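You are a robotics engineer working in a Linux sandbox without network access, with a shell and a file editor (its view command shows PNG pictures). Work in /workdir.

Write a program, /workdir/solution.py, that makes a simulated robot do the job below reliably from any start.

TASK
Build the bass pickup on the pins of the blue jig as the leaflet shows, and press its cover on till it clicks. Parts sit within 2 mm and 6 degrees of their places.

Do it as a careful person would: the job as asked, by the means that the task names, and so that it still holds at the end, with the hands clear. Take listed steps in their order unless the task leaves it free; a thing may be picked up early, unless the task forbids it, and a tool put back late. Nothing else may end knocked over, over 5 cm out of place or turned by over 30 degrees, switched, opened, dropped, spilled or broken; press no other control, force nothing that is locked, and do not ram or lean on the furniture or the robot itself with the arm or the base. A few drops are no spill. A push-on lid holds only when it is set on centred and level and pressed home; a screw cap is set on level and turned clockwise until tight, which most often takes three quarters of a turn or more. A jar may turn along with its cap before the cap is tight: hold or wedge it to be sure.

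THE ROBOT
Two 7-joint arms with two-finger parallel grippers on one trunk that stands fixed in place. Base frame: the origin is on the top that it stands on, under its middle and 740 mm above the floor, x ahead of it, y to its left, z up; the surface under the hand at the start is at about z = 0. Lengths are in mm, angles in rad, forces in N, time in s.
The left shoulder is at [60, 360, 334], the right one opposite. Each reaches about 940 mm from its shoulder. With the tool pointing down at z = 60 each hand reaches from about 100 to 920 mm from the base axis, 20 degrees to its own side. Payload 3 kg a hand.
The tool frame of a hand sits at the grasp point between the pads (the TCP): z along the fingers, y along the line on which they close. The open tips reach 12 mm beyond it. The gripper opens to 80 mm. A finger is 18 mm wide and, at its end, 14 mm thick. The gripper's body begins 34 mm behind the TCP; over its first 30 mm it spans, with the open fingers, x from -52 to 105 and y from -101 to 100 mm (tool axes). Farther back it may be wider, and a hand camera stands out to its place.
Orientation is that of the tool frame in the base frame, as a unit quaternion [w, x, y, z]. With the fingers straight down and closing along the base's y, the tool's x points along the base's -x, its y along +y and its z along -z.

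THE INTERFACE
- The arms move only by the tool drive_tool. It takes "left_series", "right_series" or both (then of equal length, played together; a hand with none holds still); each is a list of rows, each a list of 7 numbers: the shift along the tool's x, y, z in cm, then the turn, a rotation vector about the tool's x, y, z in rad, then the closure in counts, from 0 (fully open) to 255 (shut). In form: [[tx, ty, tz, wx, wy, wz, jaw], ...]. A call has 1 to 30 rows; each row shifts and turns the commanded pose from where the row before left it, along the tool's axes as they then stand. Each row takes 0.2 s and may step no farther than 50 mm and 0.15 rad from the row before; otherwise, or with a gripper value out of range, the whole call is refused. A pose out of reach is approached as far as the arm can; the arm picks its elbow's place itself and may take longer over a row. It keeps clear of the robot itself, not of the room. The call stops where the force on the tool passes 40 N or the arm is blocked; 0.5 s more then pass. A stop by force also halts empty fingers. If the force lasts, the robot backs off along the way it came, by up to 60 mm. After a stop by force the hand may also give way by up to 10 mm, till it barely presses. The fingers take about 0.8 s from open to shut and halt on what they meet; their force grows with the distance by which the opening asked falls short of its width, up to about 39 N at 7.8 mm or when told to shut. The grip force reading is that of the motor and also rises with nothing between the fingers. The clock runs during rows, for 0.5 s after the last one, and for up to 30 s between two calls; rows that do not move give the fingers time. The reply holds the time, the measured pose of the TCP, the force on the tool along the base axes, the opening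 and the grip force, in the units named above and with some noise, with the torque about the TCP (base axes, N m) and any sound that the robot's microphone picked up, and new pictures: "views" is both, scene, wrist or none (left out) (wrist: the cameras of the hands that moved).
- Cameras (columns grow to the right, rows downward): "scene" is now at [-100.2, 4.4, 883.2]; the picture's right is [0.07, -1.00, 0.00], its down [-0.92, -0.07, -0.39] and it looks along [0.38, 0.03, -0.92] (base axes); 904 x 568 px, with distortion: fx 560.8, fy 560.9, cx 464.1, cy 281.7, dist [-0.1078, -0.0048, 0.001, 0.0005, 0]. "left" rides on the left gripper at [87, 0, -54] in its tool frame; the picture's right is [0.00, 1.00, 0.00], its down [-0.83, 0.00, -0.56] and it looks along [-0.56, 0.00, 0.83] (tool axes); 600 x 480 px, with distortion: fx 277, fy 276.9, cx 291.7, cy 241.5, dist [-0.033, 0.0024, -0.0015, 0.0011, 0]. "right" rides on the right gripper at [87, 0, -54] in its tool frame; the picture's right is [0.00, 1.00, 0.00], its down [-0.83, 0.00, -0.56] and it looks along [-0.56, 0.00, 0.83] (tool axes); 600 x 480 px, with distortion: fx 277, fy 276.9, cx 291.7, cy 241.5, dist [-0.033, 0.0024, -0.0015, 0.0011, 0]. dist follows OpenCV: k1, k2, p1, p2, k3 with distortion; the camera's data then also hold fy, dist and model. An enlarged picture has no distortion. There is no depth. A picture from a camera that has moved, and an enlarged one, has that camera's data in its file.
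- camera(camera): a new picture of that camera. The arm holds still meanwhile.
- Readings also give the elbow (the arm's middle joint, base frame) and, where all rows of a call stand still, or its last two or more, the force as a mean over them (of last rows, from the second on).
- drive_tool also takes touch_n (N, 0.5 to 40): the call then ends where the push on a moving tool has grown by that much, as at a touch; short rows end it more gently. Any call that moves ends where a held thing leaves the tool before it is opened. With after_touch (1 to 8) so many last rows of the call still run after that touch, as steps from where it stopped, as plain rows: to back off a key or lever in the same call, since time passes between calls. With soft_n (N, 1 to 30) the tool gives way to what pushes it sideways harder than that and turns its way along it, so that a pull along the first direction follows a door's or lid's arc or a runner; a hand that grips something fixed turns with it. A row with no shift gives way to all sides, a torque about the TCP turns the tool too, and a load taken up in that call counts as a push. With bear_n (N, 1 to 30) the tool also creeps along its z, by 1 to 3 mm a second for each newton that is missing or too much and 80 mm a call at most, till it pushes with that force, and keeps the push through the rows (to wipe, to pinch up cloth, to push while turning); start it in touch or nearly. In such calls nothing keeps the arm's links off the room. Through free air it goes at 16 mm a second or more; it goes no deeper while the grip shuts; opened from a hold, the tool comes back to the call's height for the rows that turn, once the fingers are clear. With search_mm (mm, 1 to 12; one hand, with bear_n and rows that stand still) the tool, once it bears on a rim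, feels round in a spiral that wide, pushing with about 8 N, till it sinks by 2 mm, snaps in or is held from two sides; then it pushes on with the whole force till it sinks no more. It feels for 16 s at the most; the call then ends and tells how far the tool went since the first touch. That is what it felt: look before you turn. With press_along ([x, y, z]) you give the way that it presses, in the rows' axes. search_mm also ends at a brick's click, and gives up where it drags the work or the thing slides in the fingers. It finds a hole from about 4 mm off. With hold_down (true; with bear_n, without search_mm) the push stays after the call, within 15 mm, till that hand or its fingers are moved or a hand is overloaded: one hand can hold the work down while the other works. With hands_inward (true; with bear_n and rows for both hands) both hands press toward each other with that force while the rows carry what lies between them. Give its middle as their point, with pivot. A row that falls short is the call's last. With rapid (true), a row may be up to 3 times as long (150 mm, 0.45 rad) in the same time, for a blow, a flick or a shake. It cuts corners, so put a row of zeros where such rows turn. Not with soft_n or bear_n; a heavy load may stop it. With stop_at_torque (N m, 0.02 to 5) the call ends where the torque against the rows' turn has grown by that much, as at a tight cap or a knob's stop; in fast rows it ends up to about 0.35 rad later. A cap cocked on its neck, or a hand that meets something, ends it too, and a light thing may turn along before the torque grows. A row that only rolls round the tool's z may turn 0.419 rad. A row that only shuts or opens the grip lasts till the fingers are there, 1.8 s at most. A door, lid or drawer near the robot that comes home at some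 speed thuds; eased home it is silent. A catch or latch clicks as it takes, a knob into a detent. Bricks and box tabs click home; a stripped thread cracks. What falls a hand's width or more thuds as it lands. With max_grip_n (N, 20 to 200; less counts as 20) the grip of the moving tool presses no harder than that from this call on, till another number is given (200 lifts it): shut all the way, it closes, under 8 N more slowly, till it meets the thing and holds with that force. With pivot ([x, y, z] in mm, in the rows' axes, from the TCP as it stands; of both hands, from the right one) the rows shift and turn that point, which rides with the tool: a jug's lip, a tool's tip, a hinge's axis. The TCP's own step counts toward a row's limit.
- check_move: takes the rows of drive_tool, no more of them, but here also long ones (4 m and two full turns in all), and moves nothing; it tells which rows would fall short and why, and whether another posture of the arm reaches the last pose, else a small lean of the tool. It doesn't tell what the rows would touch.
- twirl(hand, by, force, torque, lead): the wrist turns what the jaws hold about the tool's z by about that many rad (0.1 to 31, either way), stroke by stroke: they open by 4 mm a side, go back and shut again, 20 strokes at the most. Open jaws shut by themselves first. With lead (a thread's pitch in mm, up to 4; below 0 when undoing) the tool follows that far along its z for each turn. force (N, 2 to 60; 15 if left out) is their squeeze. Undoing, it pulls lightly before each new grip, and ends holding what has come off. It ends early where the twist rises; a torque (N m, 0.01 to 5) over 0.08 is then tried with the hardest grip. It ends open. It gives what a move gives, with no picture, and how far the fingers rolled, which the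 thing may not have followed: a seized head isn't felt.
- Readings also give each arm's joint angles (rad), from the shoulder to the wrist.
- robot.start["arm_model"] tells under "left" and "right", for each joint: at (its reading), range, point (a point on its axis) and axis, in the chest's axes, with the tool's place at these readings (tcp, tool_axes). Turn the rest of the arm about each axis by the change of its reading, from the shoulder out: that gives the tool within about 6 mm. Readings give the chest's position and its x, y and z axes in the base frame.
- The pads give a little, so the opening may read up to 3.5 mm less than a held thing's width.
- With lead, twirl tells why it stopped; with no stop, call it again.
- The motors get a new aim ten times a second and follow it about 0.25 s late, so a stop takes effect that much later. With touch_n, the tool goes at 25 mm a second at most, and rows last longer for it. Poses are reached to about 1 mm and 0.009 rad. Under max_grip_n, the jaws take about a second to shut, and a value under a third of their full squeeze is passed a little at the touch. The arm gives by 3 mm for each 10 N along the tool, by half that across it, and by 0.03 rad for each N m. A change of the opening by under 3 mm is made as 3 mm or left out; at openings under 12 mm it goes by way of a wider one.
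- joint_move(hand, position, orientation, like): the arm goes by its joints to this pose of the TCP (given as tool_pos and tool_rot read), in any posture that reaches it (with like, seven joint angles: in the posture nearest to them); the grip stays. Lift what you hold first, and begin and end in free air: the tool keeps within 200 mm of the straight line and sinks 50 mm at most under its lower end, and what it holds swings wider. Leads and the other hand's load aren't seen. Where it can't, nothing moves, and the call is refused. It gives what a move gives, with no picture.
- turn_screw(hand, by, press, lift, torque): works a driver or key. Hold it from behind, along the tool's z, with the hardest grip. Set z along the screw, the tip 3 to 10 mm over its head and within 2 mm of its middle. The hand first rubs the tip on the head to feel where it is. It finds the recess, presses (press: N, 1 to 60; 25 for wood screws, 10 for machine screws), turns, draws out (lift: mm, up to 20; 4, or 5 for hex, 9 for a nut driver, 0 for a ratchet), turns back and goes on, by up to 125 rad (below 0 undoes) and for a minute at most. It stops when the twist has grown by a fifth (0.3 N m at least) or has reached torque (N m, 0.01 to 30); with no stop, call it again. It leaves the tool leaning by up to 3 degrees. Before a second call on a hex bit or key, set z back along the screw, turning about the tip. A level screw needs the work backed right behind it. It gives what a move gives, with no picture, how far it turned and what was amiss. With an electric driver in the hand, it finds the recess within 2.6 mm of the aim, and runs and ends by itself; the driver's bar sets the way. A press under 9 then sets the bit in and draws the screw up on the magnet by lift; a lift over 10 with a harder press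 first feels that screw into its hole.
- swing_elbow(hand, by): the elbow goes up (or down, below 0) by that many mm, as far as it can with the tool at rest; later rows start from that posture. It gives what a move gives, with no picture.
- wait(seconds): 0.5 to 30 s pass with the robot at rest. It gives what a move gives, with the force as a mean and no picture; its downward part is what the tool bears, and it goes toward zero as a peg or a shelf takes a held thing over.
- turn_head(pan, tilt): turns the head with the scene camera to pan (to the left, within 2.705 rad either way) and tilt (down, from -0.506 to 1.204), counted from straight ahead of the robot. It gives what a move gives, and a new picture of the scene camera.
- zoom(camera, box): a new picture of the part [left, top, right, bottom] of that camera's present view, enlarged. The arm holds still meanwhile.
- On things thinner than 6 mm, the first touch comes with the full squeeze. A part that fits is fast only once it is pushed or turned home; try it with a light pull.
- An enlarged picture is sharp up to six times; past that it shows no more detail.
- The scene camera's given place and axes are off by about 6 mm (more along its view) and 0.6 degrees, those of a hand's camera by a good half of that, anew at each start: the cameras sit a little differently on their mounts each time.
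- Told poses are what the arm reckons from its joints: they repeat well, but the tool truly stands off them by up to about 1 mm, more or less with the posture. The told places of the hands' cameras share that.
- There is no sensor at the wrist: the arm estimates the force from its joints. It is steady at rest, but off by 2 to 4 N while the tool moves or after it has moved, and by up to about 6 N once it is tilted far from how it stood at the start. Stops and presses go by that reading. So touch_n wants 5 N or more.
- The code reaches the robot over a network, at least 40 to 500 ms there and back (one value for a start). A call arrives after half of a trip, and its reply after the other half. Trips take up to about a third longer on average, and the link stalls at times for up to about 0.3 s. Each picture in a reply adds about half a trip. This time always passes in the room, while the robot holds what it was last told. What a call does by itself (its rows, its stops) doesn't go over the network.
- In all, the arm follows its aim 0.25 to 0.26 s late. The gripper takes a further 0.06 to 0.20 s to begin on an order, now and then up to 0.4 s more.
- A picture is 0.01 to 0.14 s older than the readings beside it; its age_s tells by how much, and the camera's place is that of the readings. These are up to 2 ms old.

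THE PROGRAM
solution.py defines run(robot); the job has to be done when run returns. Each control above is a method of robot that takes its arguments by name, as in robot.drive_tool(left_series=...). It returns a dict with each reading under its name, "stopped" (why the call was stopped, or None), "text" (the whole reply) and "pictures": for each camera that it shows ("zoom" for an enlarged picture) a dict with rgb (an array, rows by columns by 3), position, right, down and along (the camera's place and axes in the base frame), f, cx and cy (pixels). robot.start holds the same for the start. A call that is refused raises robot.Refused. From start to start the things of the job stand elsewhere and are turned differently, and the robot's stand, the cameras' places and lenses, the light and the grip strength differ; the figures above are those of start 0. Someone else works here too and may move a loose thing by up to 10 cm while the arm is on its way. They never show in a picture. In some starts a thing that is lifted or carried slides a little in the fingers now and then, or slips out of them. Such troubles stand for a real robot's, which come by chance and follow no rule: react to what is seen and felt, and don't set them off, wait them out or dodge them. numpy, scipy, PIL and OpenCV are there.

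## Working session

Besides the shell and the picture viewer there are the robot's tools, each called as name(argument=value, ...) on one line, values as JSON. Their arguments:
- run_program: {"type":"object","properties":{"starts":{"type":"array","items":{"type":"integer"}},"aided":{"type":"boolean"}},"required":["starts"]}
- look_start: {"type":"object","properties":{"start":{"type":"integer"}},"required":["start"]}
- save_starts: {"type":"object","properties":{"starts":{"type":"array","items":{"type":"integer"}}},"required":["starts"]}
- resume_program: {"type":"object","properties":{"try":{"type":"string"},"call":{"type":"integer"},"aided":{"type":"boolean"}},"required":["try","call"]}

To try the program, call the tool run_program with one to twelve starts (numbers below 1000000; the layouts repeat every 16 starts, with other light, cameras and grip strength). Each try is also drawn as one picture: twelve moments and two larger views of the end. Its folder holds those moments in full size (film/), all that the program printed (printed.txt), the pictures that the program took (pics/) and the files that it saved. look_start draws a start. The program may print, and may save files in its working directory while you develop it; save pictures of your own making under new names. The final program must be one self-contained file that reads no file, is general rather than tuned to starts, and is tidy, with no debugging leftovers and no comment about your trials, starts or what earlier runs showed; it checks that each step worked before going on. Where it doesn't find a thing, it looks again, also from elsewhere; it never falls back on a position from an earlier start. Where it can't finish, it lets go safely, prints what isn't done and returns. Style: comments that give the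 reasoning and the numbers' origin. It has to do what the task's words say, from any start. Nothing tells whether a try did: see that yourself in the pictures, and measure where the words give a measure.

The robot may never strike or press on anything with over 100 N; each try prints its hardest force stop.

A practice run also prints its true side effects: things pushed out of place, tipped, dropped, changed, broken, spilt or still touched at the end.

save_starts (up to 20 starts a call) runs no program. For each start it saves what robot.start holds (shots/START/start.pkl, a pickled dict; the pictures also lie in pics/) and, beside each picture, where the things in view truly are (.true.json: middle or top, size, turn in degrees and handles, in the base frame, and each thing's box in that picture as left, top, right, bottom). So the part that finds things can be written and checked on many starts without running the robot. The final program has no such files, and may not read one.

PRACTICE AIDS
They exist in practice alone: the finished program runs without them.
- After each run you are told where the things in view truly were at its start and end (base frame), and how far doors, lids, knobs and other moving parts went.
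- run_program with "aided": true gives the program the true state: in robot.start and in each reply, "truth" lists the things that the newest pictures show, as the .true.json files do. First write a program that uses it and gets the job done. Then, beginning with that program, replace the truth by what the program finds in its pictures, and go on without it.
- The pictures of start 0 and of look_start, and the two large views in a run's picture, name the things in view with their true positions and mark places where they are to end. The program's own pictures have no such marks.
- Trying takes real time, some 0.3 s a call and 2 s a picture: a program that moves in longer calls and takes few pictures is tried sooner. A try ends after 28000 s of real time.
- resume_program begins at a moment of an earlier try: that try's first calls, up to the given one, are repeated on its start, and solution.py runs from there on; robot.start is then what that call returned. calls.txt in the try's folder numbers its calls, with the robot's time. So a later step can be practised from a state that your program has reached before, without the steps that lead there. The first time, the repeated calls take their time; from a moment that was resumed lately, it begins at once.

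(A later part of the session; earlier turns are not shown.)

run_program(starts=[51,5,9,48,12,82,84,87,88,90,91,93], aided=true)

```text
start 51: the program ran to its end; ended at 687 s after 427 calls; force stops 0; side effects: none; picture: runs/043_start51/film.png
truly, at the start (base frame, mm): brass baseplate middle [170.0, 111.0, 7.0], turned -179.0 degrees; ceramic bar magnet middle [395.0, -127.0, 4.0], turned -154.0 degrees; maple spacer middle [282.0, -224.0, 4.0], turned -125.0 degrees; wound coil middle [286.0, 117.0, 7.0], turned -94.0 degrees; maple spacer middle [379.0, -278.0, 4.0], turned -100.0 degrees; wound coil middle [345.0, 11.0, 7.0], turned -81.0 degrees; steel pole piece middle [126.0, -32.0, 12.0], turned -95.0 degrees; steel pole piece middle [330.0, -293.0, 12.0], turned -167.0 degrees; steel pole piece middle [449.0, -270.0, 12.0], turned -132.0 degrees; steel pole piece middle [373.0, -219.0, 5.0], turned -101.0 degrees; steel pole piece middle [236.0, -96.0, 12.0], turned 93.0 degrees; steel pole piece middle [388.0, -25.0, 12.0], turned 135.0 degrees; steel pole piece middle [212.0, 29.0, 12.0], turned -126.0 degrees; steel pole piece middle [209.0, -61.0, 12.0], turned -123.0 degrees; cream pickup cover middle [395.0, 169.0, 12.0], turned 98.0 degrees; bass pickup leaflet middle [580.0, -83.0, 133.0], turned -89.0 degrees
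truly, at the end (base frame, mm): brass baseplate middle [290.0, -58.0, 27.0], turned 90.0 degrees; ceramic bar magnet middle [224.0, 225.0, 4.0], turned 120.0 degrees; maple spacer middle [356.0, -72.0, 16.0], turned -156.0 degrees; wound coil middle [286.0, 117.0, 7.0], turned -94.0 degrees; maple spacer middle [311.0, -57.0, 26.0], turned -90.0 degrees; wound coil middle [345.0, 11.0, 7.0], turned -81.0 degrees; steel pole piece middle [126.0, -32.0, 12.0], turned -95.0 degrees; steel pole piece middle [330.0, -293.0, 12.0], turned -167.0 degrees; steel pole piece middle [449.0, -270.0, 12.0], turned -132.0 degrees; steel pole piece middle [373.0, -219.0, 5.0], turned -101.0 degrees; steel pole piece middle [236.0, -96.0, 12.0], turned 93.0 degrees; steel pole piece middle [219.0, 104.0, 12.0], turned 105.0 degrees; steel pole piece middle [212.0, 29.0, 12.0], turned -126.0 degrees; steel pole piece middle [209.0, -61.0, 12.0], turned -123.0 degrees; cream pickup cover middle [395.0, 169.0, 12.0], turned 98.0 degrees; ukulele neck leaflet middle [577.0, 398.0, 133.0], turned -90.0 degrees
[71] DROP spacer at [305. -89.  76.]: [('e spacer', [344.0, -73.0, 18.0], -156, 82)]
[71] fitting the spacer: the spacer slipped out of the fingers
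[178] DROP magnet at [225. 225.  69.]: [('r magnet', [224.0, 225.0, 4.0], 120, 0)]
[178] fitting the spacer: the magnet slipped out of the fingers
[203] fitting the spacer: the fingers closed to 0.0 mm, which is not the spacer
[226] fitting the spacer: the fingers closed to 0.0 mm, which is not the spacer
[259] fitting the spacer: the fingers closed to 0.0 mm, which is not the spacer
[280] fitting the spacer: the fingers closed to 0.0 mm, which is not the spacer
[303] fitting the spacer: the fingers closed to 0.0 mm, which is not the spacer
[326] fitting the spacer: the fingers closed to 0.0 mm, which is not the spacer
[351] fitting the spacer: the fingers closed to 0.0 mm, which is not the spacer
[374] fitting the spacer: the fingers closed to 0.0 mm, which is not the spacer
[397] fitting the spacer: the fingers closed to 0.0 mm, which is not the spacer
[422] fitting the spacer: the fingers closed to 0.0 mm, which is not the spacer
[422] not done: fitting the spacer, and the steps after it

start 5: the program ran to its end; ended at 962 s after 672 calls; force stops 0; side effects: none; picture: runs/043_start5/film.png
truly, at the start (base frame, mm): brass baseplate middle [286.0, 204.0, 7.0], turned -80.0 degrees; ceramic bar magnet middle [385.0, -306.0, 4.0], turned -134.0 degrees; maple spacer middle [415.0, -144.0, 4.0], turned -88.0 degrees; wound coil middle [395.0, 207.0, 7.0], turned 134.0 degrees; maple spacer middle [457.0, -216.0, 4.0], turned -70.0 degrees; wound coil middle [143.0, -42.0, 7.0], turned 177.0 degrees; steel pole piece middle [258.0, -79.0, 12.0], turned -39.0 degrees; steel pole piece middle [205.0, -325.0, 12.0], turned 107.0 degrees; steel pole piece middle [260.0, -22.0, 12.0], turned -117.0 degrees; steel pole piece middle [155.0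, -127.0, 12.0], turned -67.0 degrees; steel pole piece middle [217.0, -7.0, 12.0], turned -31.0 degrees; steel pole piece middle [474.0, -57.0, 12.0], turned 134.0 degrees; steel pole piece middle [359.0, -167.0, 12.0], turned 2.0 degrees; steel pole piece middle [479.0, -85.0, 12.0], turned -35.0 degrees; cream pickup cover middle [442.0, 62.0, 12.0], turned 154.0 degrees; bass pickup leaflet middle [625.0, 0.0, 133.0], turned -92.0 degrees
truly, at the end (base frame, mm): brass baseplate middle [340.0, -7.0, 27.0], turned -90.0 degrees; ceramic bar magnet middle [385.0, -306.0, 4.0], turned -134.0 degrees; maple spacer middle [344.0, -5.0, 32.0], turned -98.0 degrees; wound coil middle [395.0, 207.0, 7.0], turned 134.0 degrees; maple spacer middle [457.0, -216.0, 4.0], turned -70.0 degrees; wound coil middle [143.0, -42.0, 7.0], turned 177.0 degrees; steel pole piece middle [258.0, -79.0, 12.0], turned -39.0 degrees; steel pole piece middle [205.0, -325.0, 12.0], turned 107.0 degrees; steel pole piece middle [260.0, -22.0, 12.0], turned -117.0 degrees; steel pole piece middle [155.0, -127.0, 12.0], turned -67.0 degrees; steel pole piece middle [217.0, -7.0, 12.0], turned -31.0 degrees; steel pole piece middle [474.0, -57.0, 12.0], turned 134.0 degrees; steel pole piece middle [359.0, -167.0, 12.0], turned 2.0 degrees; steel pole piece middle [479.0, -85.0, 12.0], turned -35.0 degrees; cream pickup cover middle [442.0, 62.0, 12.0], turned 154.0 degrees; ukulele neck leaflet middle [627.0, 448.0, 133.0], turned -90.0 degrees
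[65] DROP spacer at [356.  -5.  83.]: [('e spacer', [344.0, -5.0, 32.0], -98, 89)]
[75] fitting the spacer: the spacer does not sit at its place
[96] fitting the spacer: the fingers closed to 0.0 mm, which is not the spacer
[148] fitting the spacer: the fingers closed to 0.0 mm, which is not the spacer
[199] fitting the spacer: the fingers closed to 0.0 mm, which is not the spacer
[251] fitting the spacer: the fingers closed to 0.0 mm, which is not the spacer
[303] fitting the spacer: the fingers closed to 0.0 mm, which is not the spacer
[355] fitting the spacer: the fingers closed to 0.0 mm, which is not the spacer
[415] fitting the spacer: the fingers closed to 0.0 mm, which is not the spacer
[482] fitting the spacer: the fingers closed to 0.0 mm, which is not the spacer
[542] fitting the spacer: the fingers closed to 0.0 mm, which is not the spacer
[602] fitting the spacer: the fingers closed to 0.0 mm, which is not the spacer
[669] fitting the spacer: the fingers closed to 0.0 mm, which is not the spacer
[669] not done: fitting the spacer, and the steps after it

start 9: the program ran to its end; ended at 888 s after 619 calls; force stops 1, the hardest at 40 N; side effects: none; picture: runs/043_start9/film.png
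truly, at the start (base frame, mm): brass baseplate middle [208.0, 207.0, 7.0], turned -9.0 degrees; ceramic bar magnet middle [307.0, -307.0, 4.0], turned -164.0 degrees; maple spacer middle [494.0, -172.0, 4.0], turned -73.0 degrees; wound coil middle [461.0, 79.0, 7.0], turned -15.0 degrees; maple spacer middle [419.0, -166.0, 4.0], turned -75.0 degrees; wound coil middle [230.0, -50.0, 7.0], turned -172.0 degrees; steel pole piece middle [218.0, -3.0, 12.0], turned 173.0 degrees; steel pole piece middle [202.0, -320.0, 12.0], turned 141.0 degrees; steel pole piece middle [392.0, -42.0, 12.0], turned 71.0 degrees; steel pole piece middle [412.0, 27.0, 12.0], turned -105.0 degrees; steel pole piece middle [357.0, -126.0, 12.0], turned -20.0 degrees; steel pole piece middle [389.0, 22.0, 12.0], turned 128.0 degrees; steel pole piece middle [44.0, -142.0, 12.0], turned -11.0 degrees; steel pole piece middle [365.0, -262.0, 12.0], turned -23.0 degrees; cream pickup cover middle [384.0, 216.0, 12.0], turned 139.0 degrees; bass pickup leaflet middle [633.0, -50.0, 133.0], turned -92.0 degrees
truly, at the end (base frame, mm): brass baseplate middle [340.0, -8.0, 27.0], turned 90.0 degrees; ceramic bar magnet middle [341.0, -8.0, 26.0], turned -90.0 degrees; maple spacer middle [320.0, -8.0, 26.0], turned -90.0 degrees; wound coil middle [328.0, -8.0, 37.0], turned 90.0 degrees; maple spacer middle [361.0, -8.0, 26.0], turned -90.0 degrees; wound coil middle [353.0, -8.0, 37.0], turned 91.0 degrees; steel pole piece middle [352.0, 21.0, 37.0], turned -100.0 degrees; steel pole piece middle [328.0, 20.0, 37.0], turned -101.0 degrees; steel pole piece middle [328.0, -36.0, 37.0], turned -104.0 degrees; steel pole piece middle [353.0, -18.0, 37.0], turned 138.0 degrees; steel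 pole piece middle [353.0, 1.0, 37.0], turned -87.0 degrees; steel pole piece middle [353.0, -37.0, 37.0], turned 42.0 degrees; steel pole piece middle [328.0, 1.0, 37.0], turned -134.0 degrees; steel pole piece middle [328.0, -17.0, 37.0], turned -74.0 degrees; cream pickup cover middle [340.0, -8.0, 34.0], turned 90.0 degrees; ukulele neck leaflet middle [627.0, 448.0, 133.0], turned -90.0 degrees
[44] DROP baseplate at [315.  35.  77.]: [('aseplate', [277.0, 29.0, 18.0], -91, 23)]
[44] fitting the baseplate: the baseplate slipped out of the fingers
[65] fitting the baseplate: the fingers met something on their way down
[208] DROP magnet at [339. -86.  75.]: [('r magnet', [341.0, -114.0, 4.0], -159, 180)]
[208] fitting the magnet: the magnet slipped out of the fingers
[333] DROP pole at [363. -24.  91.]: [('le piece', [403.0, -23.0, 5.0], -92, 90), ('le piece', [353.0, -37.0, 37.0],
[333] fitting the pole: the pole slipped out of the fingers
[615] the pickup is built and its cover has clicked

start 48: the program ran to its end; ended at 960 s after 650 calls; force stops 0; side effects: none; picture: runs/043_start48/film.png
truly, at the start (base frame, mm): brass baseplate middle [264.0, 72.0, 7.0], turned 60.0 degrees; ceramic bar magnet middle [493.0, -178.0, 4.0], turned -86.0 degrees; maple spacer middle [318.0, -162.0, 4.0], turned -101.0 degrees; wound coil middle [197.0, -49.0, 7.0], turned 169.0 degrees; maple spacer middle [438.0, -168.0, 4.0], turned -89.0 degrees; wound coil middle [317.0, 223.0, 7.0], turned -108.0 degrees; steel pole piece middle [236.0, -90.0, 12.0], turned 108.0 degrees; steel pole piece middle [416.0, -55.0, 12.0], turned 31.0 degrees; steel pole piece middle [78.0, -246.0, 12.0], turned -119.0 degrees; steel pole piece middle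 [432.0, -101.0, 12.0], turned -77.0 degrees; steel pole piece middle [103.0, -172.0, 12.0], turned 13.0 degrees; steel pole piece middle [354.0, -158.0, 12.0], turned -111.0 degrees; steel pole piece middle [294.0, -34.0, 12.0], turned 142.0 degrees; steel pole piece middle [427.0, -274.0, 12.0], turned -46.0 degrees; cream pickup cover middle [430.0, 185.0, 12.0], turned -66.0 degrees; bass pickup leaflet middle [623.0, -24.0, 133.0], turned -88.0 degrees
truly, at the end (base frame, mm): brass baseplate middle [340.0, -7.0, 27.0], turned 90.0 degrees; ceramic bar magnet middle [340.0, -6.0, 26.0], turned -90.0 degrees; maple spacer middle [361.0, -7.0, 26.0], turned -90.0 degrees; wound coil middle [351.0, -7.0, 37.0], turned 89.0 degrees; maple spacer middle [319.0, -7.0, 26.0], turned -90.0 degrees; wound coil middle [327.0, -7.0, 37.0], turned 90.0 degrees; steel pole piece middle [352.0, 22.0, 37.0], turned 109.0 degrees; steel pole piece middle [352.0, -16.0, 37.0], turned -41.0 degrees; steel pole piece middle [328.0, 22.0, 37.0], turned -43.0 degrees; steel pole piece middle [352.0, 3.0, 37.0], turned -139.0 degrees; steel pole piece middle [327.0, -16.0, 37.0], turned 15.0 degrees; steel pole piece middle [328.0, -36.0, 37.0], turned -43.0 degrees; steel pole piece middle [351.0, -36.0, 37.0], turned -132.0 degrees; steel pole piece middle [327.0, 3.0, 37.0], turned -89.0 degrees; cream pickup cover middle [340.0, -7.0, 34.0], turned -90.0 degrees; ukulele neck leaflet middle [627.0, 448.0, 133.0], turned -90.0 degrees
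[160] DROP coil at [332. -17.  85.]: [('und coil', [332.0, -17.0, 39.0], 100, 3)]
[160] fitting the coil: the coil slipped out of the fingers
[214] DROP coil at [342. -13.  89.]: [('und coil', [342.0, -12.0, 39.0], 94, 3)]
[214] fitting the coil: the coil slipped out of the fingers
[270] DROP coil at [345.  -7.  91.]: [('und coil', [345.0, -7.0, 37.0], 90, 0)]
[270] fitting the coil: the coil slipped out of the fingers
[550] fitting the pole: the fingers met something on their way down
[646] the pickup is built and its cover has clicked

start 12: the program ran to its end; ended at 1466 s after 777 calls; force stops 0; side effects: none; picture: runs/043_start12/film.png
truly, at the start (base frame, mm): brass baseplate middle [221.0, -189.0, 7.0], turned 3.0 degrees; ceramic bar magnet middle [402.0, -206.0, 4.0], turned 84.0 degrees; maple spacer middle [347.0, -447.0, 4.0], turned -72.0 degrees; wound coil middle [318.0, -79.0, 7.0], turned -75.0 degrees; maple spacer middle [416.0, -462.0, 4.0], turned -101.0 degrees; wound coil middle [255.0, -278.0, 7.0], turned 43.0 degrees; steel pole piece middle [455.0, -326.0, 12.0], turned 6.0 degrees; steel pole piece middle [386.0, -394.0, 12.0], turned 114.0 degrees; steel pole piece middle [223.0, -353.0, 12.0], turned -45.0 degrees; steel pole piece middle [426.0, -169.0, 5.0], turned -96.0 degrees; steel pole piece middle [334.0, -515.0, 12.0], turned -111.0 degrees; cream pickup cover middle [423.0, -69.0, 12.0], turned 132.0 degrees; ukulele neck leaflet middle [627.0, 148.0, 133.0], turned -90.0 degrees; bass pickup leaflet middle [633.0, -360.0, 133.0], turned -89.0 degrees; pole block middle [252.0, -492.0, 7.0], turned -90.0 degrees
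truly, at the end (base frame, mm): brass baseplate middle [340.0, -308.0, 27.0], turned -90.0 degrees; wound coil middle [328.0, -308.0, 37.0], turned -90.0 degrees; wound coil middle [352.0, -308.0, 37.0], turned 91.0 degrees; steel pole piece middle [328.0, -279.0, 37.0], turned 13.0 degrees; steel pole piece middle [352.0, -280.0, 37.0], turned -49.0 degrees; steel pole piece middle [328.0, -318.0, 37.0], turned -102.0 degrees; steel pole piece middle [328.0, -299.0, 37.0], turned -106.0 degrees; steel pole piece middle [328.0, -337.0, 37.0], turned -103.0 degrees; steel pole piece middle [352.0, -337.0, 37.0], turned -118.0 degrees; steel pole piece middle [351.0, -299.0, 37.0], turned -79.0 degrees; steel pole piece middle [352.0, -318.0, 37.0], turned 139.0 degrees; cream pickup cover middle [340.0, -308.0, 34.0], turned -90.0 degrees; bass pickup leaflet middle [633.0, -360.0, 133.0], turned -89.0 degrees; wax tin middle [490.0, 443.0, 20.0], turned -90.0 degrees; lemon oil middle [575.0, 438.0, 38.0], turned -90.0 degrees; ukulele neck leaflet middle [627.0, 148.0, 133.0], turned -90.0 degrees
[47] fitting the baseplate: the baseplate is not where it was seen
[258] DROP pole at [ 354. -330.   97.]: [('le piece', [335.0, -304.0, 48.0], 36, 91)]
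[258] fitting the pole: the pole slipped out of the fingers
[400] DROP pole at [243. -93.  77.]: [('le piece', [246.0, -109.0, 5.0], -173, 90)]
[400] fitting the pole: the pole slipped out of the fingers
[539] DROP pole at [ 321. -122.   77.]: [('le piece', [321.0, -122.0, 12.0], -108, 0)]
[539] fitting the pole: the pole slipped out of the fingers
[772] the pickup is built and its cover has clicked

start 82: the program ran to its end; ended at 631 s after 440 calls; force stops 0; side effects: none; picture: runs/043_start82/film.png
truly, at the start (base frame, mm): brass baseplate middle [146.0, -77.0, 7.0], turned 10.0 degrees; ceramic bar magnet middle [360.0, 67.0, 4.0], turned 49.0 degrees; maple spacer middle [285.0, -265.0, 4.0], turned -107.0 degrees; wound coil middle [240.0, 155.0, 7.0], turned 82.0 degrees; maple spacer middle [346.0, -268.0, 4.0], turned -92.0 degrees; wound coil middle [357.0, -149.0, 7.0], turned -11.0 degrees; steel pole piece middle [221.0, 53.0, 12.0], turned 110.0 degrees; steel pole piece middle [353.0, -69.0, 12.0], turned 177.0 degrees; steel pole piece middle [109.0, -176.0, 12.0], turned -151.0 degrees; steel pole piece middle [219.0, -144.0, 12.0], turned -16.0 degrees; steel pole piece middle [420.0, -31.0, 12.0], turned -65.0 degrees; steel pole piece middle [384.0, -27.0, 12.0], turned 145.0 degrees; steel pole piece middle [400.0, -305.0, 12.0], turned -56.0 degrees; cream pickup cover middle [158.0, 166.0, 12.0], turned -110.0 degrees; ukulele neck leaflet middle [577.0, 398.0, 133.0], turned -90.0 degrees; bass pickup leaflet middle [547.0, -80.0, 133.0], turned -90.0 degrees
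truly, at the end (base frame, mm): brass baseplate middle [290.0, -58.0, 27.0], turned 90.0 degrees; ceramic bar magnet middle [360.0, 67.0, 4.0], turned 49.0 degrees; maple spacer middle [312.0, -58.0, 26.0], turned -90.0 degrees; wound coil middle [240.0, 155.0, 7.0], turned 82.0 degrees; maple spacer middle [361.0, 166.0, 3.0], turned -122.0 degrees; wound coil middle [357.0, -149.0, 7.0], turned -11.0 degrees; steel pole piece middle [221.0, 53.0, 12.0], turned 110.0 degrees; steel pole piece middle [353.0, -69.0, 12.0], turned 177.0 degrees; steel pole piece middle [109.0, -176.0, 12.0], turned -151.0 degrees; steel pole piece middle [219.0, -144.0, 12.0], turned -16.0 degrees; steel pole piece middle [420.0, -31.0, 12.0], turned -65.0 degrees; steel pole piece middle [384.0, -27.0, 12.0], turned 145.0 degrees; steel pole piece middle [400.0, -305.0, 12.0], turned -56.0 degrees; cream pickup cover middle [158.0, 166.0, 12.0], turned -110.0 degrees; ukulele neck leaflet middle [577.0, 398.0, 133.0], turned -90.0 degrees
[91] DROP spacer at [271. -65.  82.]: [('e spacer', [311.0, -58.0, 26.0], -90, 0), ('e spacer', [283.0, -68.0, 32.0
[91] fitting the spacer: the spacer slipped out of the fingers
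[144] fitting the spacer: the fingers closed to 0.0 mm, which is not the spacer
[198] fitting the spacer: the fingers closed to 0.0 mm, which is not the spacer
[251] fitting the spacer: the fingers closed to 0.0 mm, which is not the spacer
[305] fitting the spacer: the spacer is on its side
[435] not done: fitting the spacer, and the steps after it

start 84: the program ran to its end; ended at 841 s after 502 calls; force stops 0; side effects: none; picture: runs/043_start84/film.png
truly, at the start (base frame, mm): brass baseplate middle [268.0, 78.0, 7.0], turned 151.0 degrees; ceramic bar magnet middle [490.0, -251.0, 4.0], turned -88.0 degrees; maple spacer middle [372.0, -252.0, 4.0], turned -61.0 degrees; wound coil middle [461.0, 148.0, 7.0], turned -80.0 degrees; maple spacer middle [430.0, -276.0, 4.0], turned -109.0 degrees; wound coil middle [425.0, -76.0, 7.0], turned 4.0 degrees; steel pole piece middle [127.0, -199.0, 12.0], turned 144.0 degrees; steel pole piece middle [312.0, -274.0, 12.0], turned 159.0 degrees; steel pole piece middle [403.0, -162.0, 12.0], turned -95.0 degrees; steel pole piece middle [64.0, -166.0, 12.0], turned -71.0 degrees; steel pole piece middle [319.0, -305.0, 12.0], turned 46.0 degrees; steel pole piece middle [189.0, -113.0, 12.0], turned 110.0 degrees; steel pole piece middle [409.0, -15.0, 12.0], turned 102.0 degrees; steel pole piece middle [430.0, -197.0, 12.0], turned -124.0 degrees; cream pickup cover middle [257.0, -136.0, 12.0], turned -108.0 degrees; bass pickup leaflet middle [633.0, -153.0, 133.0], turned -89.0 degrees
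truly, at the end (base frame, mm): brass baseplate middle [340.0, -107.0, 27.0], turned -90.0 degrees; ceramic bar magnet middle [340.0, -108.0, 26.0], turned -90.0 degrees; wound coil middle [328.0, -108.0, 37.0], turned -90.0 degrees; maple spacer middle [320.0, -108.0, 26.0], turned -90.0 degrees; wound coil middle [352.0, -108.0, 37.0], turned -90.0 degrees; steel pole piece middle [328.0, -118.0, 37.0], turned -175.0 degrees; steel pole piece middle [352.0, -80.0, 37.0], turned 113.0 degrees; steel pole piece middle [352.0, -136.0, 37.0], turned -162.0 degrees; steel pole piece middle [329.0, -99.0, 37.0], turned -48.0 degrees; steel pole piece middle [329.0, -137.0, 37.0], turned 102.0 degrees; steel pole piece middle [352.0, -99.0, 37.0], turned 128.0 degrees; steel pole piece middle [352.0, -118.0, 37.0], turned 12.0 degrees; steel pole piece middle [328.0, -79.0, 37.0], turned 88.0 degrees; cream pickup cover middle [340.0, -108.0, 34.0], turned -90.0 degrees; ukulele neck leaflet middle [627.0, 348.0, 133.0], turned -90.0 degrees; bass pickup leaflet middle [633.0, -153.0, 133.0], turned -89.0 degrees
[265] DROP pole at [ 418. -183.   77.]: [('le piece', [418.0, -200.0, 5.0], 177, 90)]
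[265] fitting the pole: the pole slipped out of the fingers
[498] the pickup is built and its cover has clicked

start 87: the program ran to its end; ended at 170 s after 115 calls; force stops 0; side effects: none; picture: runs/043_start87/film.png
truly, at the start (base frame, mm): brass baseplate middle [226.0, 120.0, 7.0], turned -137.0 degrees; ceramic bar magnet middle [481.0, -237.0, 4.0], turned 98.0 degrees; maple spacer middle [382.0, -170.0, 4.0], turned -61.0 degrees; wound coil middle [175.0, -67.0, 7.0], turned -133.0 degrees; maple spacer middle [488.0, -123.0, 4.0], turned -100.0 degrees; wound coil middle [430.0, 19.0, 7.0], turned 92.0 degrees; steel pole piece middle [315.0, 118.0, 12.0], turned -143.0 degrees; steel pole piece middle [138.0, -141.0, 12.0], turned -144.0 degrees; steel pole piece middle [332.0, -158.0, 12.0], turned -34.0 degrees; steel pole piece middle [254.0, -78.0, 12.0], turned 150.0 degrees; steel pole piece middle [403.0, -71.0, 12.0], turned 140.0 degrees; steel pole piece middle [176.0, -143.0, 12.0], turned 9.0 degrees; steel pole piece middle [265.0, -20.0, 12.0], turned 163.0 degrees; steel pole piece middle [229.0, -314.0, 12.0], turned -13.0 degrees; cream pickup cover middle [372.0, 223.0, 12.0], turned 51.0 degrees; bass pickup leaflet middle [631.0, -12.0, 133.0], turned -90.0 degrees
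truly, at the end (base frame, mm): brass baseplate middle [414.0, -10.0, 14.0], turned -82.0 degrees; ceramic bar magnet middle [481.0, -237.0, 4.0], turned 98.0 degrees; maple spacer middle [382.0, -170.0, 4.0], turned -61.0 degrees; wound coil middle [175.0, -67.0, 7.0], turned -133.0 degrees; maple spacer middle [488.0, -123.0, 4.0], turned -100.0 degrees; wound coil middle [431.0, 19.0, 7.0], turned 92.0 degrees; steel pole piece middle [315.0, 118.0, 12.0], turned -143.0 degrees; steel pole piece middle [138.0, -141.0, 12.0], turned -144.0 degrees; steel pole piece middle [332.0, -158.0, 12.0], turned -34.0 degrees; steel pole piece middle [254.0, -78.0, 12.0], turned 150.0 degrees; steel pole piece middle [403.0, -71.0, 12.0], turned 139.0 degrees; steel pole piece middle [176.0, -143.0, 12.0], turned 9.0 degrees; steel pole piece middle [265.0, -20.0, 12.0], turned 163.0 degrees; steel pole piece middle [229.0, -314.0, 12.0], turned -13.0 degrees; cream pickup cover middle [372.0, 223.0, 12.0], turned 51.0 degrees; ukulele neck leaflet middle [627.0, 448.0, 133.0], turned -90.0 degrees
[42] DROP baseplate at [344.  -3.  82.]: []
[42] fitting the baseplate: the baseplate slipped out of the fingers
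[80] fitting the baseplate: no loose baseplate is in sight
[115] not done: DEV no loose baseplate is in sight, and the steps after it

start 88: the program ran to its end; ended at 867 s after 591 calls; force stops 0; side effects: none; picture: runs/043_start88/film.png
truly, at the start (base frame, mm): brass baseplate middle [218.0, 100.0, 7.0], turned -136.0 degrees; ceramic bar magnet middle [98.0, -159.0, 4.0], turned 92.0 degrees; maple spacer middle [458.0, -159.0, 4.0], turned -73.0 degrees; wound coil middle [329.0, 85.0, 7.0], turned -81.0 degrees; maple spacer middle [459.0, -272.0, 4.0], turned -76.0 degrees; wound coil middle [398.0, 33.0, 7.0], turned -98.0 degrees; steel pole piece middle [275.0, -118.0, 12.0], turned -78.0 degrees; steel pole piece middle [123.0, -105.0, 5.0], turned 115.0 degrees; steel pole piece middle [343.0, -232.0, 12.0], turned 35.0 degrees; steel pole piece middle [222.0, -121.0, 12.0], turned 49.0 degrees; steel pole piece middle [408.0, -173.0, 12.0], turned 4.0 degrees; steel pole piece middle [339.0, -346.0, 12.0], turned -91.0 degrees; steel pole piece middle [294.0, -157.0, 12.0], turned 107.0 degrees; steel pole piece middle [185.0, -152.0, 12.0], turned -165.0 degrees; cream pickup cover middle [474.0, 37.0, 12.0], turned -96.0 degrees; bass pickup leaflet middle [627.0, -107.0, 133.0], turned -90.0 degrees
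truly, at the end (base frame, mm): brass baseplate middle [340.0, -108.0, 27.0], turned 90.0 degrees; ceramic bar magnet middle [341.0, -108.0, 26.0], turned 90.0 degrees; wound coil middle [328.0, -108.0, 37.0], turned -90.0 degrees; maple spacer middle [319.0, -108.0, 26.0], turned -90.0 degrees; wound coil middle [353.0, -108.0, 37.0], turned -90.0 degrees; steel pole piece middle [328.0, -80.0, 37.0], turned 167.0 degrees; steel pole piece middle [328.0, -118.0, 37.0], turned 44.0 degrees; steel pole piece middle [353.0, -99.0, 37.0], turned 103.0 degrees; steel pole piece middle [353.0, -80.0, 37.0], turned 139.0 degrees; steel pole piece middle [353.0, -118.0, 37.0], turned -64.0 degrees; steel pole piece middle [328.0, -99.0, 37.0], turned -113.0 degrees; steel pole piece middle [354.0, -138.0, 37.0], turned 15.0 degrees; steel pole piece middle [328.0, -137.0, 37.0], turned -166.0 degrees; cream pickup cover middle [340.0, -108.0, 34.0], turned -90.0 degrees; ukulele neck leaflet middle [627.0, 348.0, 133.0], turned -90.0 degrees
[92] DROP spacer at [ 328. -126.   79.]: [('e spacer', [361.0, -107.0, 26.0], -90, 0), ('e spacer', [328.0, -128.0,
[92] fitting the spacer: the spacer slipped out of the fingers
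[178] DROP magnet at [ 276. -119.   75.]: [('r magnet', [280.0, -124.0, 4.0], 94, 0)]
[178] fitting the magnet: the magnet slipped out of the fingers
[268] DROP coil at [330. -99.  92.]: [('und coil', [264.0, -100.0, 7.0], -58, 180), ('und coil', [352.0, -108.0, 37.
[268] fitting the coil: the coil slipped out of the fingers
[587] the pickup is built and its cover has clicked

start 90: the program ran to its end; ended at 160 s after 119 calls; force stops 0; side effects: none; picture: runs/043_start90/film.png
truly, at the start (base frame, mm): brass baseplate middle [209.0, 121.0, 7.0], turned 69.0 degrees; ceramic bar magnet middle [245.0, -390.0, 4.0], turned -74.0 degrees; maple spacer middle [481.0, -177.0, 4.0], turned -71.0 degrees; wound coil middle [342.0, 181.0, 7.0], turned -83.0 degrees; maple spacer middle [409.0, -223.0, 4.0], turned -83.0 degrees; wound coil middle [443.0, 115.0, 7.0], turned 5.0 degrees; steel pole piece middle [273.0, 6.0, 12.0], turned 135.0 degrees; steel pole piece middle [187.0, -40.0, 12.0], turned -98.0 degrees; steel pole piece middle [470.0, -348.0, 12.0], turned -169.0 degrees; steel pole piece middle [311.0, -264.0, 12.0], turned -111.0 degrees; steel pole piece middle [262.0, -89.0, 12.0], turned 7.0 degrees; steel pole piece middle [115.0, -50.0, 12.0], turned -118.0 degrees; steel pole piece middle [149.0, -258.0, 12.0], turned 121.0 degrees; steel pole piece middle [310.0, -208.0, 12.0], turned 178.0 degrees; cream pickup cover middle [435.0, -74.0, 12.0], turned -6.0 degrees; bass pickup leaflet middle [633.0, -6.0, 133.0], turned -92.0 degrees
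truly, at the end (base frame, mm): brass baseplate middle [248.0, -3.0, 14.0], turned 124.0 degrees; ceramic bar magnet middle [245.0, -390.0, 4.0], turned -74.0 degrees; maple spacer middle [481.0, -177.0, 4.0], turned -71.0 degrees; wound coil middle [342.0, 181.0, 7.0], turned -83.0 degrees; maple spacer middle [409.0, -223.0, 4.0], turned -83.0 degrees; wound coil middle [443.0, 115.0, 7.0], turned 5.0 degrees; steel pole piece middle [187.0, -40.0, 12.0], turned -98.0 degrees; steel pole piece middle [470.0, -348.0, 12.0], turned -169.0 degrees; steel pole piece middle [311.0, -264.0, 12.0], turned -111.0 degrees; steel pole piece middle [262.0, -89.0, 12.0], turned 7.0 degrees; steel pole piece middle [115.0, -50.0, 12.0], turned -118.0 degrees; steel pole piece middle [149.0, -258.0, 12.0], turned 121.0 degrees; steel pole piece middle [310.0, -208.0, 12.0], turned 178.0 degrees; cream pickup cover middle [435.0, -74.0, 12.0], turned -6.0 degrees; ukulele neck leaflet middle [627.0, 448.0, 133.0], turned -90.0 degrees
[45] DROP baseplate at [336. -12.  81.]: []
[45] fitting the baseplate: the baseplate slipped out of the fingers
[84] fitting the baseplate: no loose baseplate is in sight
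[119] not done: DEV no loose baseplate is in sight, and the steps after it

start 91: the program ran to its end; ended at 414 s after 281 calls; force stops 0; side effects: none; picture: runs/043_start91/film.png
truly, at the start (base frame, mm): brass baseplate middle [177.0, 94.0, 7.0], turned -20.0 degrees; ceramic bar magnet middle [71.0, -124.0, 4.0], turned -174.0 degrees; maple spacer middle [351.0, -139.0, 4.0], turned -90.0 degrees; wound coil middle [287.0, 255.0, 7.0], turned -109.0 degrees; maple spacer middle [325.0, -130.0, 4.0], turned -90.0 degrees; wound coil middle [358.0, 238.0, 7.0], turned -88.0 degrees; steel pole piece middle [264.0, -207.0, 12.0], turned 80.0 degrees; steel pole piece middle [227.0, -51.0, 12.0], turned -91.0 degrees; steel pole piece middle [298.0, -153.0, 12.0], turned 160.0 degrees; steel pole piece middle [324.0, -34.0, 12.0], turned 116.0 degrees; steel pole piece middle [374.0, 125.0, 12.0], turned 48.0 degrees; steel pole piece middle [391.0, -202.0, 12.0], turned -19.0 degrees; steel pole piece middle [170.0, -12.0, 12.0], turned -86.0 degrees; steel pole piece middle [192.0, 20.0, 12.0], turned 162.0 degrees; cream pickup cover middle [403.0, -12.0, 12.0], turned 94.0 degrees; bass pickup leaflet middle [575.0, 56.0, 133.0], turned -89.0 degrees
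truly, at the end (base frame, mm): brass baseplate middle [290.0, 43.0, 27.0], turned -90.0 degrees; maple spacer middle [268.0, 43.0, 26.0], turned -90.0 degrees; wound coil middle [302.0, 43.0, 37.0], turned -90.0 degrees; maple spacer middle [310.0, 43.0, 26.0], turned -90.0 degrees; wound coil middle [280.0, 44.0, 38.0], turned -90.0 degrees; steel pole piece middle [264.0, -207.0, 12.0], turned 80.0 degrees; steel pole piece middle [227.0, -51.0, 12.0], turned -91.0 degrees; steel pole piece middle [298.0, -153.0, 12.0], turned 160.0 degrees; steel pole piece middle [341.0, 176.0, 12.0], turned 145.0 degrees; steel pole piece middle [374.0, 125.0, 12.0], turned 48.0 degrees; steel pole piece middle [391.0, -202.0, 12.0], turned -19.0 degrees; steel pole piece middle [170.0, -12.0, 12.0], turned -86.0 degrees; steel pole piece middle [341.0, -112.0, 12.0], turned 132.0 degrees; cream pickup cover middle [403.0, -12.0, 12.0], turned 94.0 degrees; ukulele neck leaflet middle [577.0, 498.0, 133.0], turned -90.0 degrees
[162] DROP coil at [352. 190.  71.]: [('und coil', [352.0, 190.0, 7.0], -89, 0)]
[162] fitting the coil: the coil slipped out of the fingers
[210] DROP coil at [280.  41.  93.]: [('und coil', [302.0, 43.0, 37.0], -90, 0), ('und coil', [280.0, 44.0, 38.0], -
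[220] fitting the coil: the coil does not sit at its place
[273] fitting the coil: no grip fits the coil
[281] not done: DEV no grip fits the coil, and the steps after it

start 93: the program ran to its end; ended at 743 s after 489 calls; force stops 0; side effects: none; picture: runs/043_start93/film.png
truly, at the start (base frame, mm): brass baseplate middle [342.0, 125.0, 7.0], turned 0.0 degrees; ceramic bar magnet middle [55.0, -94.0, 4.0], turned -76.0 degrees; maple spacer middle [359.0, -296.0, 4.0], turned -79.0 degrees; wound coil middle [416.0, -12.0, 7.0], turned -112.0 degrees; maple spacer middle [320.0, -304.0, 4.0], turned -98.0 degrees; wound coil middle [415.0, -149.0, 7.0], turned -44.0 degrees; steel pole piece middle [133.0, -99.0, 12.0], turned -128.0 degrees; steel pole piece middle [40.0, -114.0, 5.0], turned 105.0 degrees; steel pole piece middle [206.0, -139.0, 12.0], turned 5.0 degrees; steel pole piece middle [194.0, -66.0, 12.0], turned -159.0 degrees; steel pole piece middle [239.0, -173.0, 12.0], turned 0.0 degrees; steel pole piece middle [294.0, -339.0, 5.0], turned 86.0 degrees; steel pole piece middle [348.0, -129.0, 12.0], turned -96.0 degrees; steel pole piece middle [254.0, -275.0, 12.0], turned -113.0 degrees; cream pickup cover middle [176.0, 82.0, 12.0], turned -165.0 degrees; ukulele neck leaflet middle [577.0, 348.0, 133.0], turned -90.0 degrees
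truly, at the end (base frame, mm): brass baseplate middle [290.0, -108.0, 27.0], turned 90.0 degrees; wound coil middle [277.0, -108.0, 37.0], turned -90.0 degrees; wound coil middle [300.0, -108.0, 37.0], turned -90.0 degrees; steel pole piece middle [277.0, -137.0, 37.0], turned -15.0 degrees; steel pole piece middle [277.0, -80.0, 37.0], turned -100.0 degrees; steel pole piece middle [301.0, -99.0, 37.0], turned -62.0 degrees; steel pole piece middle [301.0, -80.0, 37.0], turned 178.0 degrees; steel pole piece middle [301.0, -118.0, 37.0], turned -72.0 degrees; steel pole piece middle [277.0, -99.0, 37.0], turned -15.0 degrees; steel pole piece middle [301.0, -137.0, 37.0], turned 169.0 degrees; steel pole piece middle [277.0, -118.0, 37.0], turned -180.0 degrees; cream pickup cover middle [290.0, -108.0, 34.0], turned -90.0 degrees; ukulele neck leaflet middle [577.0, 348.0, 133.0], turned -90.0 degrees; bass pickup leaflet middle [584.0, -110.0, 133.0], turned -92.0 degrees
[485] the pickup is built and its cover has clicked
```

```bash
cd /workdir && ls && ls dev dev/parts && wc -l dev/parts/*.py && ls runs 2>/dev/null | tail -30
```

```text
dev
pics
runs
shots
solution.py
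start0
dev:
a_near.py
a_self.py
a_self2.py
a_self3.py
a_self4.py
build.py
c1.py
cache16.pkl
cache17.pkl
cache18.pkl
cache19.pkl
cache20.pkl
cache21.pkl
cache22.pkl
cache23.pkl
cache24.pkl
cache25.pkl
cache26.pkl
cache27.pkl
cache28.pkl
cache29.pkl
cache30.pkl
cache31.pkl
chroma.py
drop.py
ed.py
f1.py
f2.py
f3.py
f4.py
f5.py
f6.py
final_v1.py
g1.pkl
g1.py
g2.pkl
g2.py
g3.py
g4.py
g5.py
geo.py
k0.py
k1.py
k2.py
load.py
mont.py
ov.py
p1.py
p2.py
p3.py
p4.py
p_far.py
p_near.py
p_rd.py
p_self.py
p_self2.py
p_short.py
p_swing.py
parts
pins.py
probe_lib.py
probe_settle.py
s0.py
s1.py
s2.py
s3.py
s4.py
s5.py
s6.py
s7.py
showlog.py
sp.sh
spy.py
stale.py
stop_at_poles.py
t1.py
t2.py
t3.py
t4.py
t5.py
tilt.py
tint.py

dev/parts:
00_head.py
10_base.py
20_shapes.py
30_sight.py
40_arm.py
50_room.py
55_survey.py
60_motion.py
70_plan.py
75_eyes.py
80_job.py
    9 dev/parts/00_head.py
   93 dev/parts/10_base.py
  104 dev/parts/20_shapes.py
  139 dev/parts/30_sight.py
  134 dev/parts/40_arm.py
  169 dev/parts/50_room.py
  168 dev/parts/55_survey.py
  286 dev/parts/60_motion.py
  286 dev/parts/70_plan.py
  239 dev/parts/75_eyes.py
  239 dev/parts/80_job.py
 1866 total
032_start73
032_start74
032_start75
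033_start14
034_start6
035_start2
036_start64
036_start70
036_start76
037_start70
038_start1
039_start6
040_start70
040_start76
040_start80
040_start86
041_start70
042_start6
043_start12
043_start48
043_start5
043_start51
043_start82
043_start84
043_start87
043_start88
043_start9
043_start90
043_start91
043_start93
```

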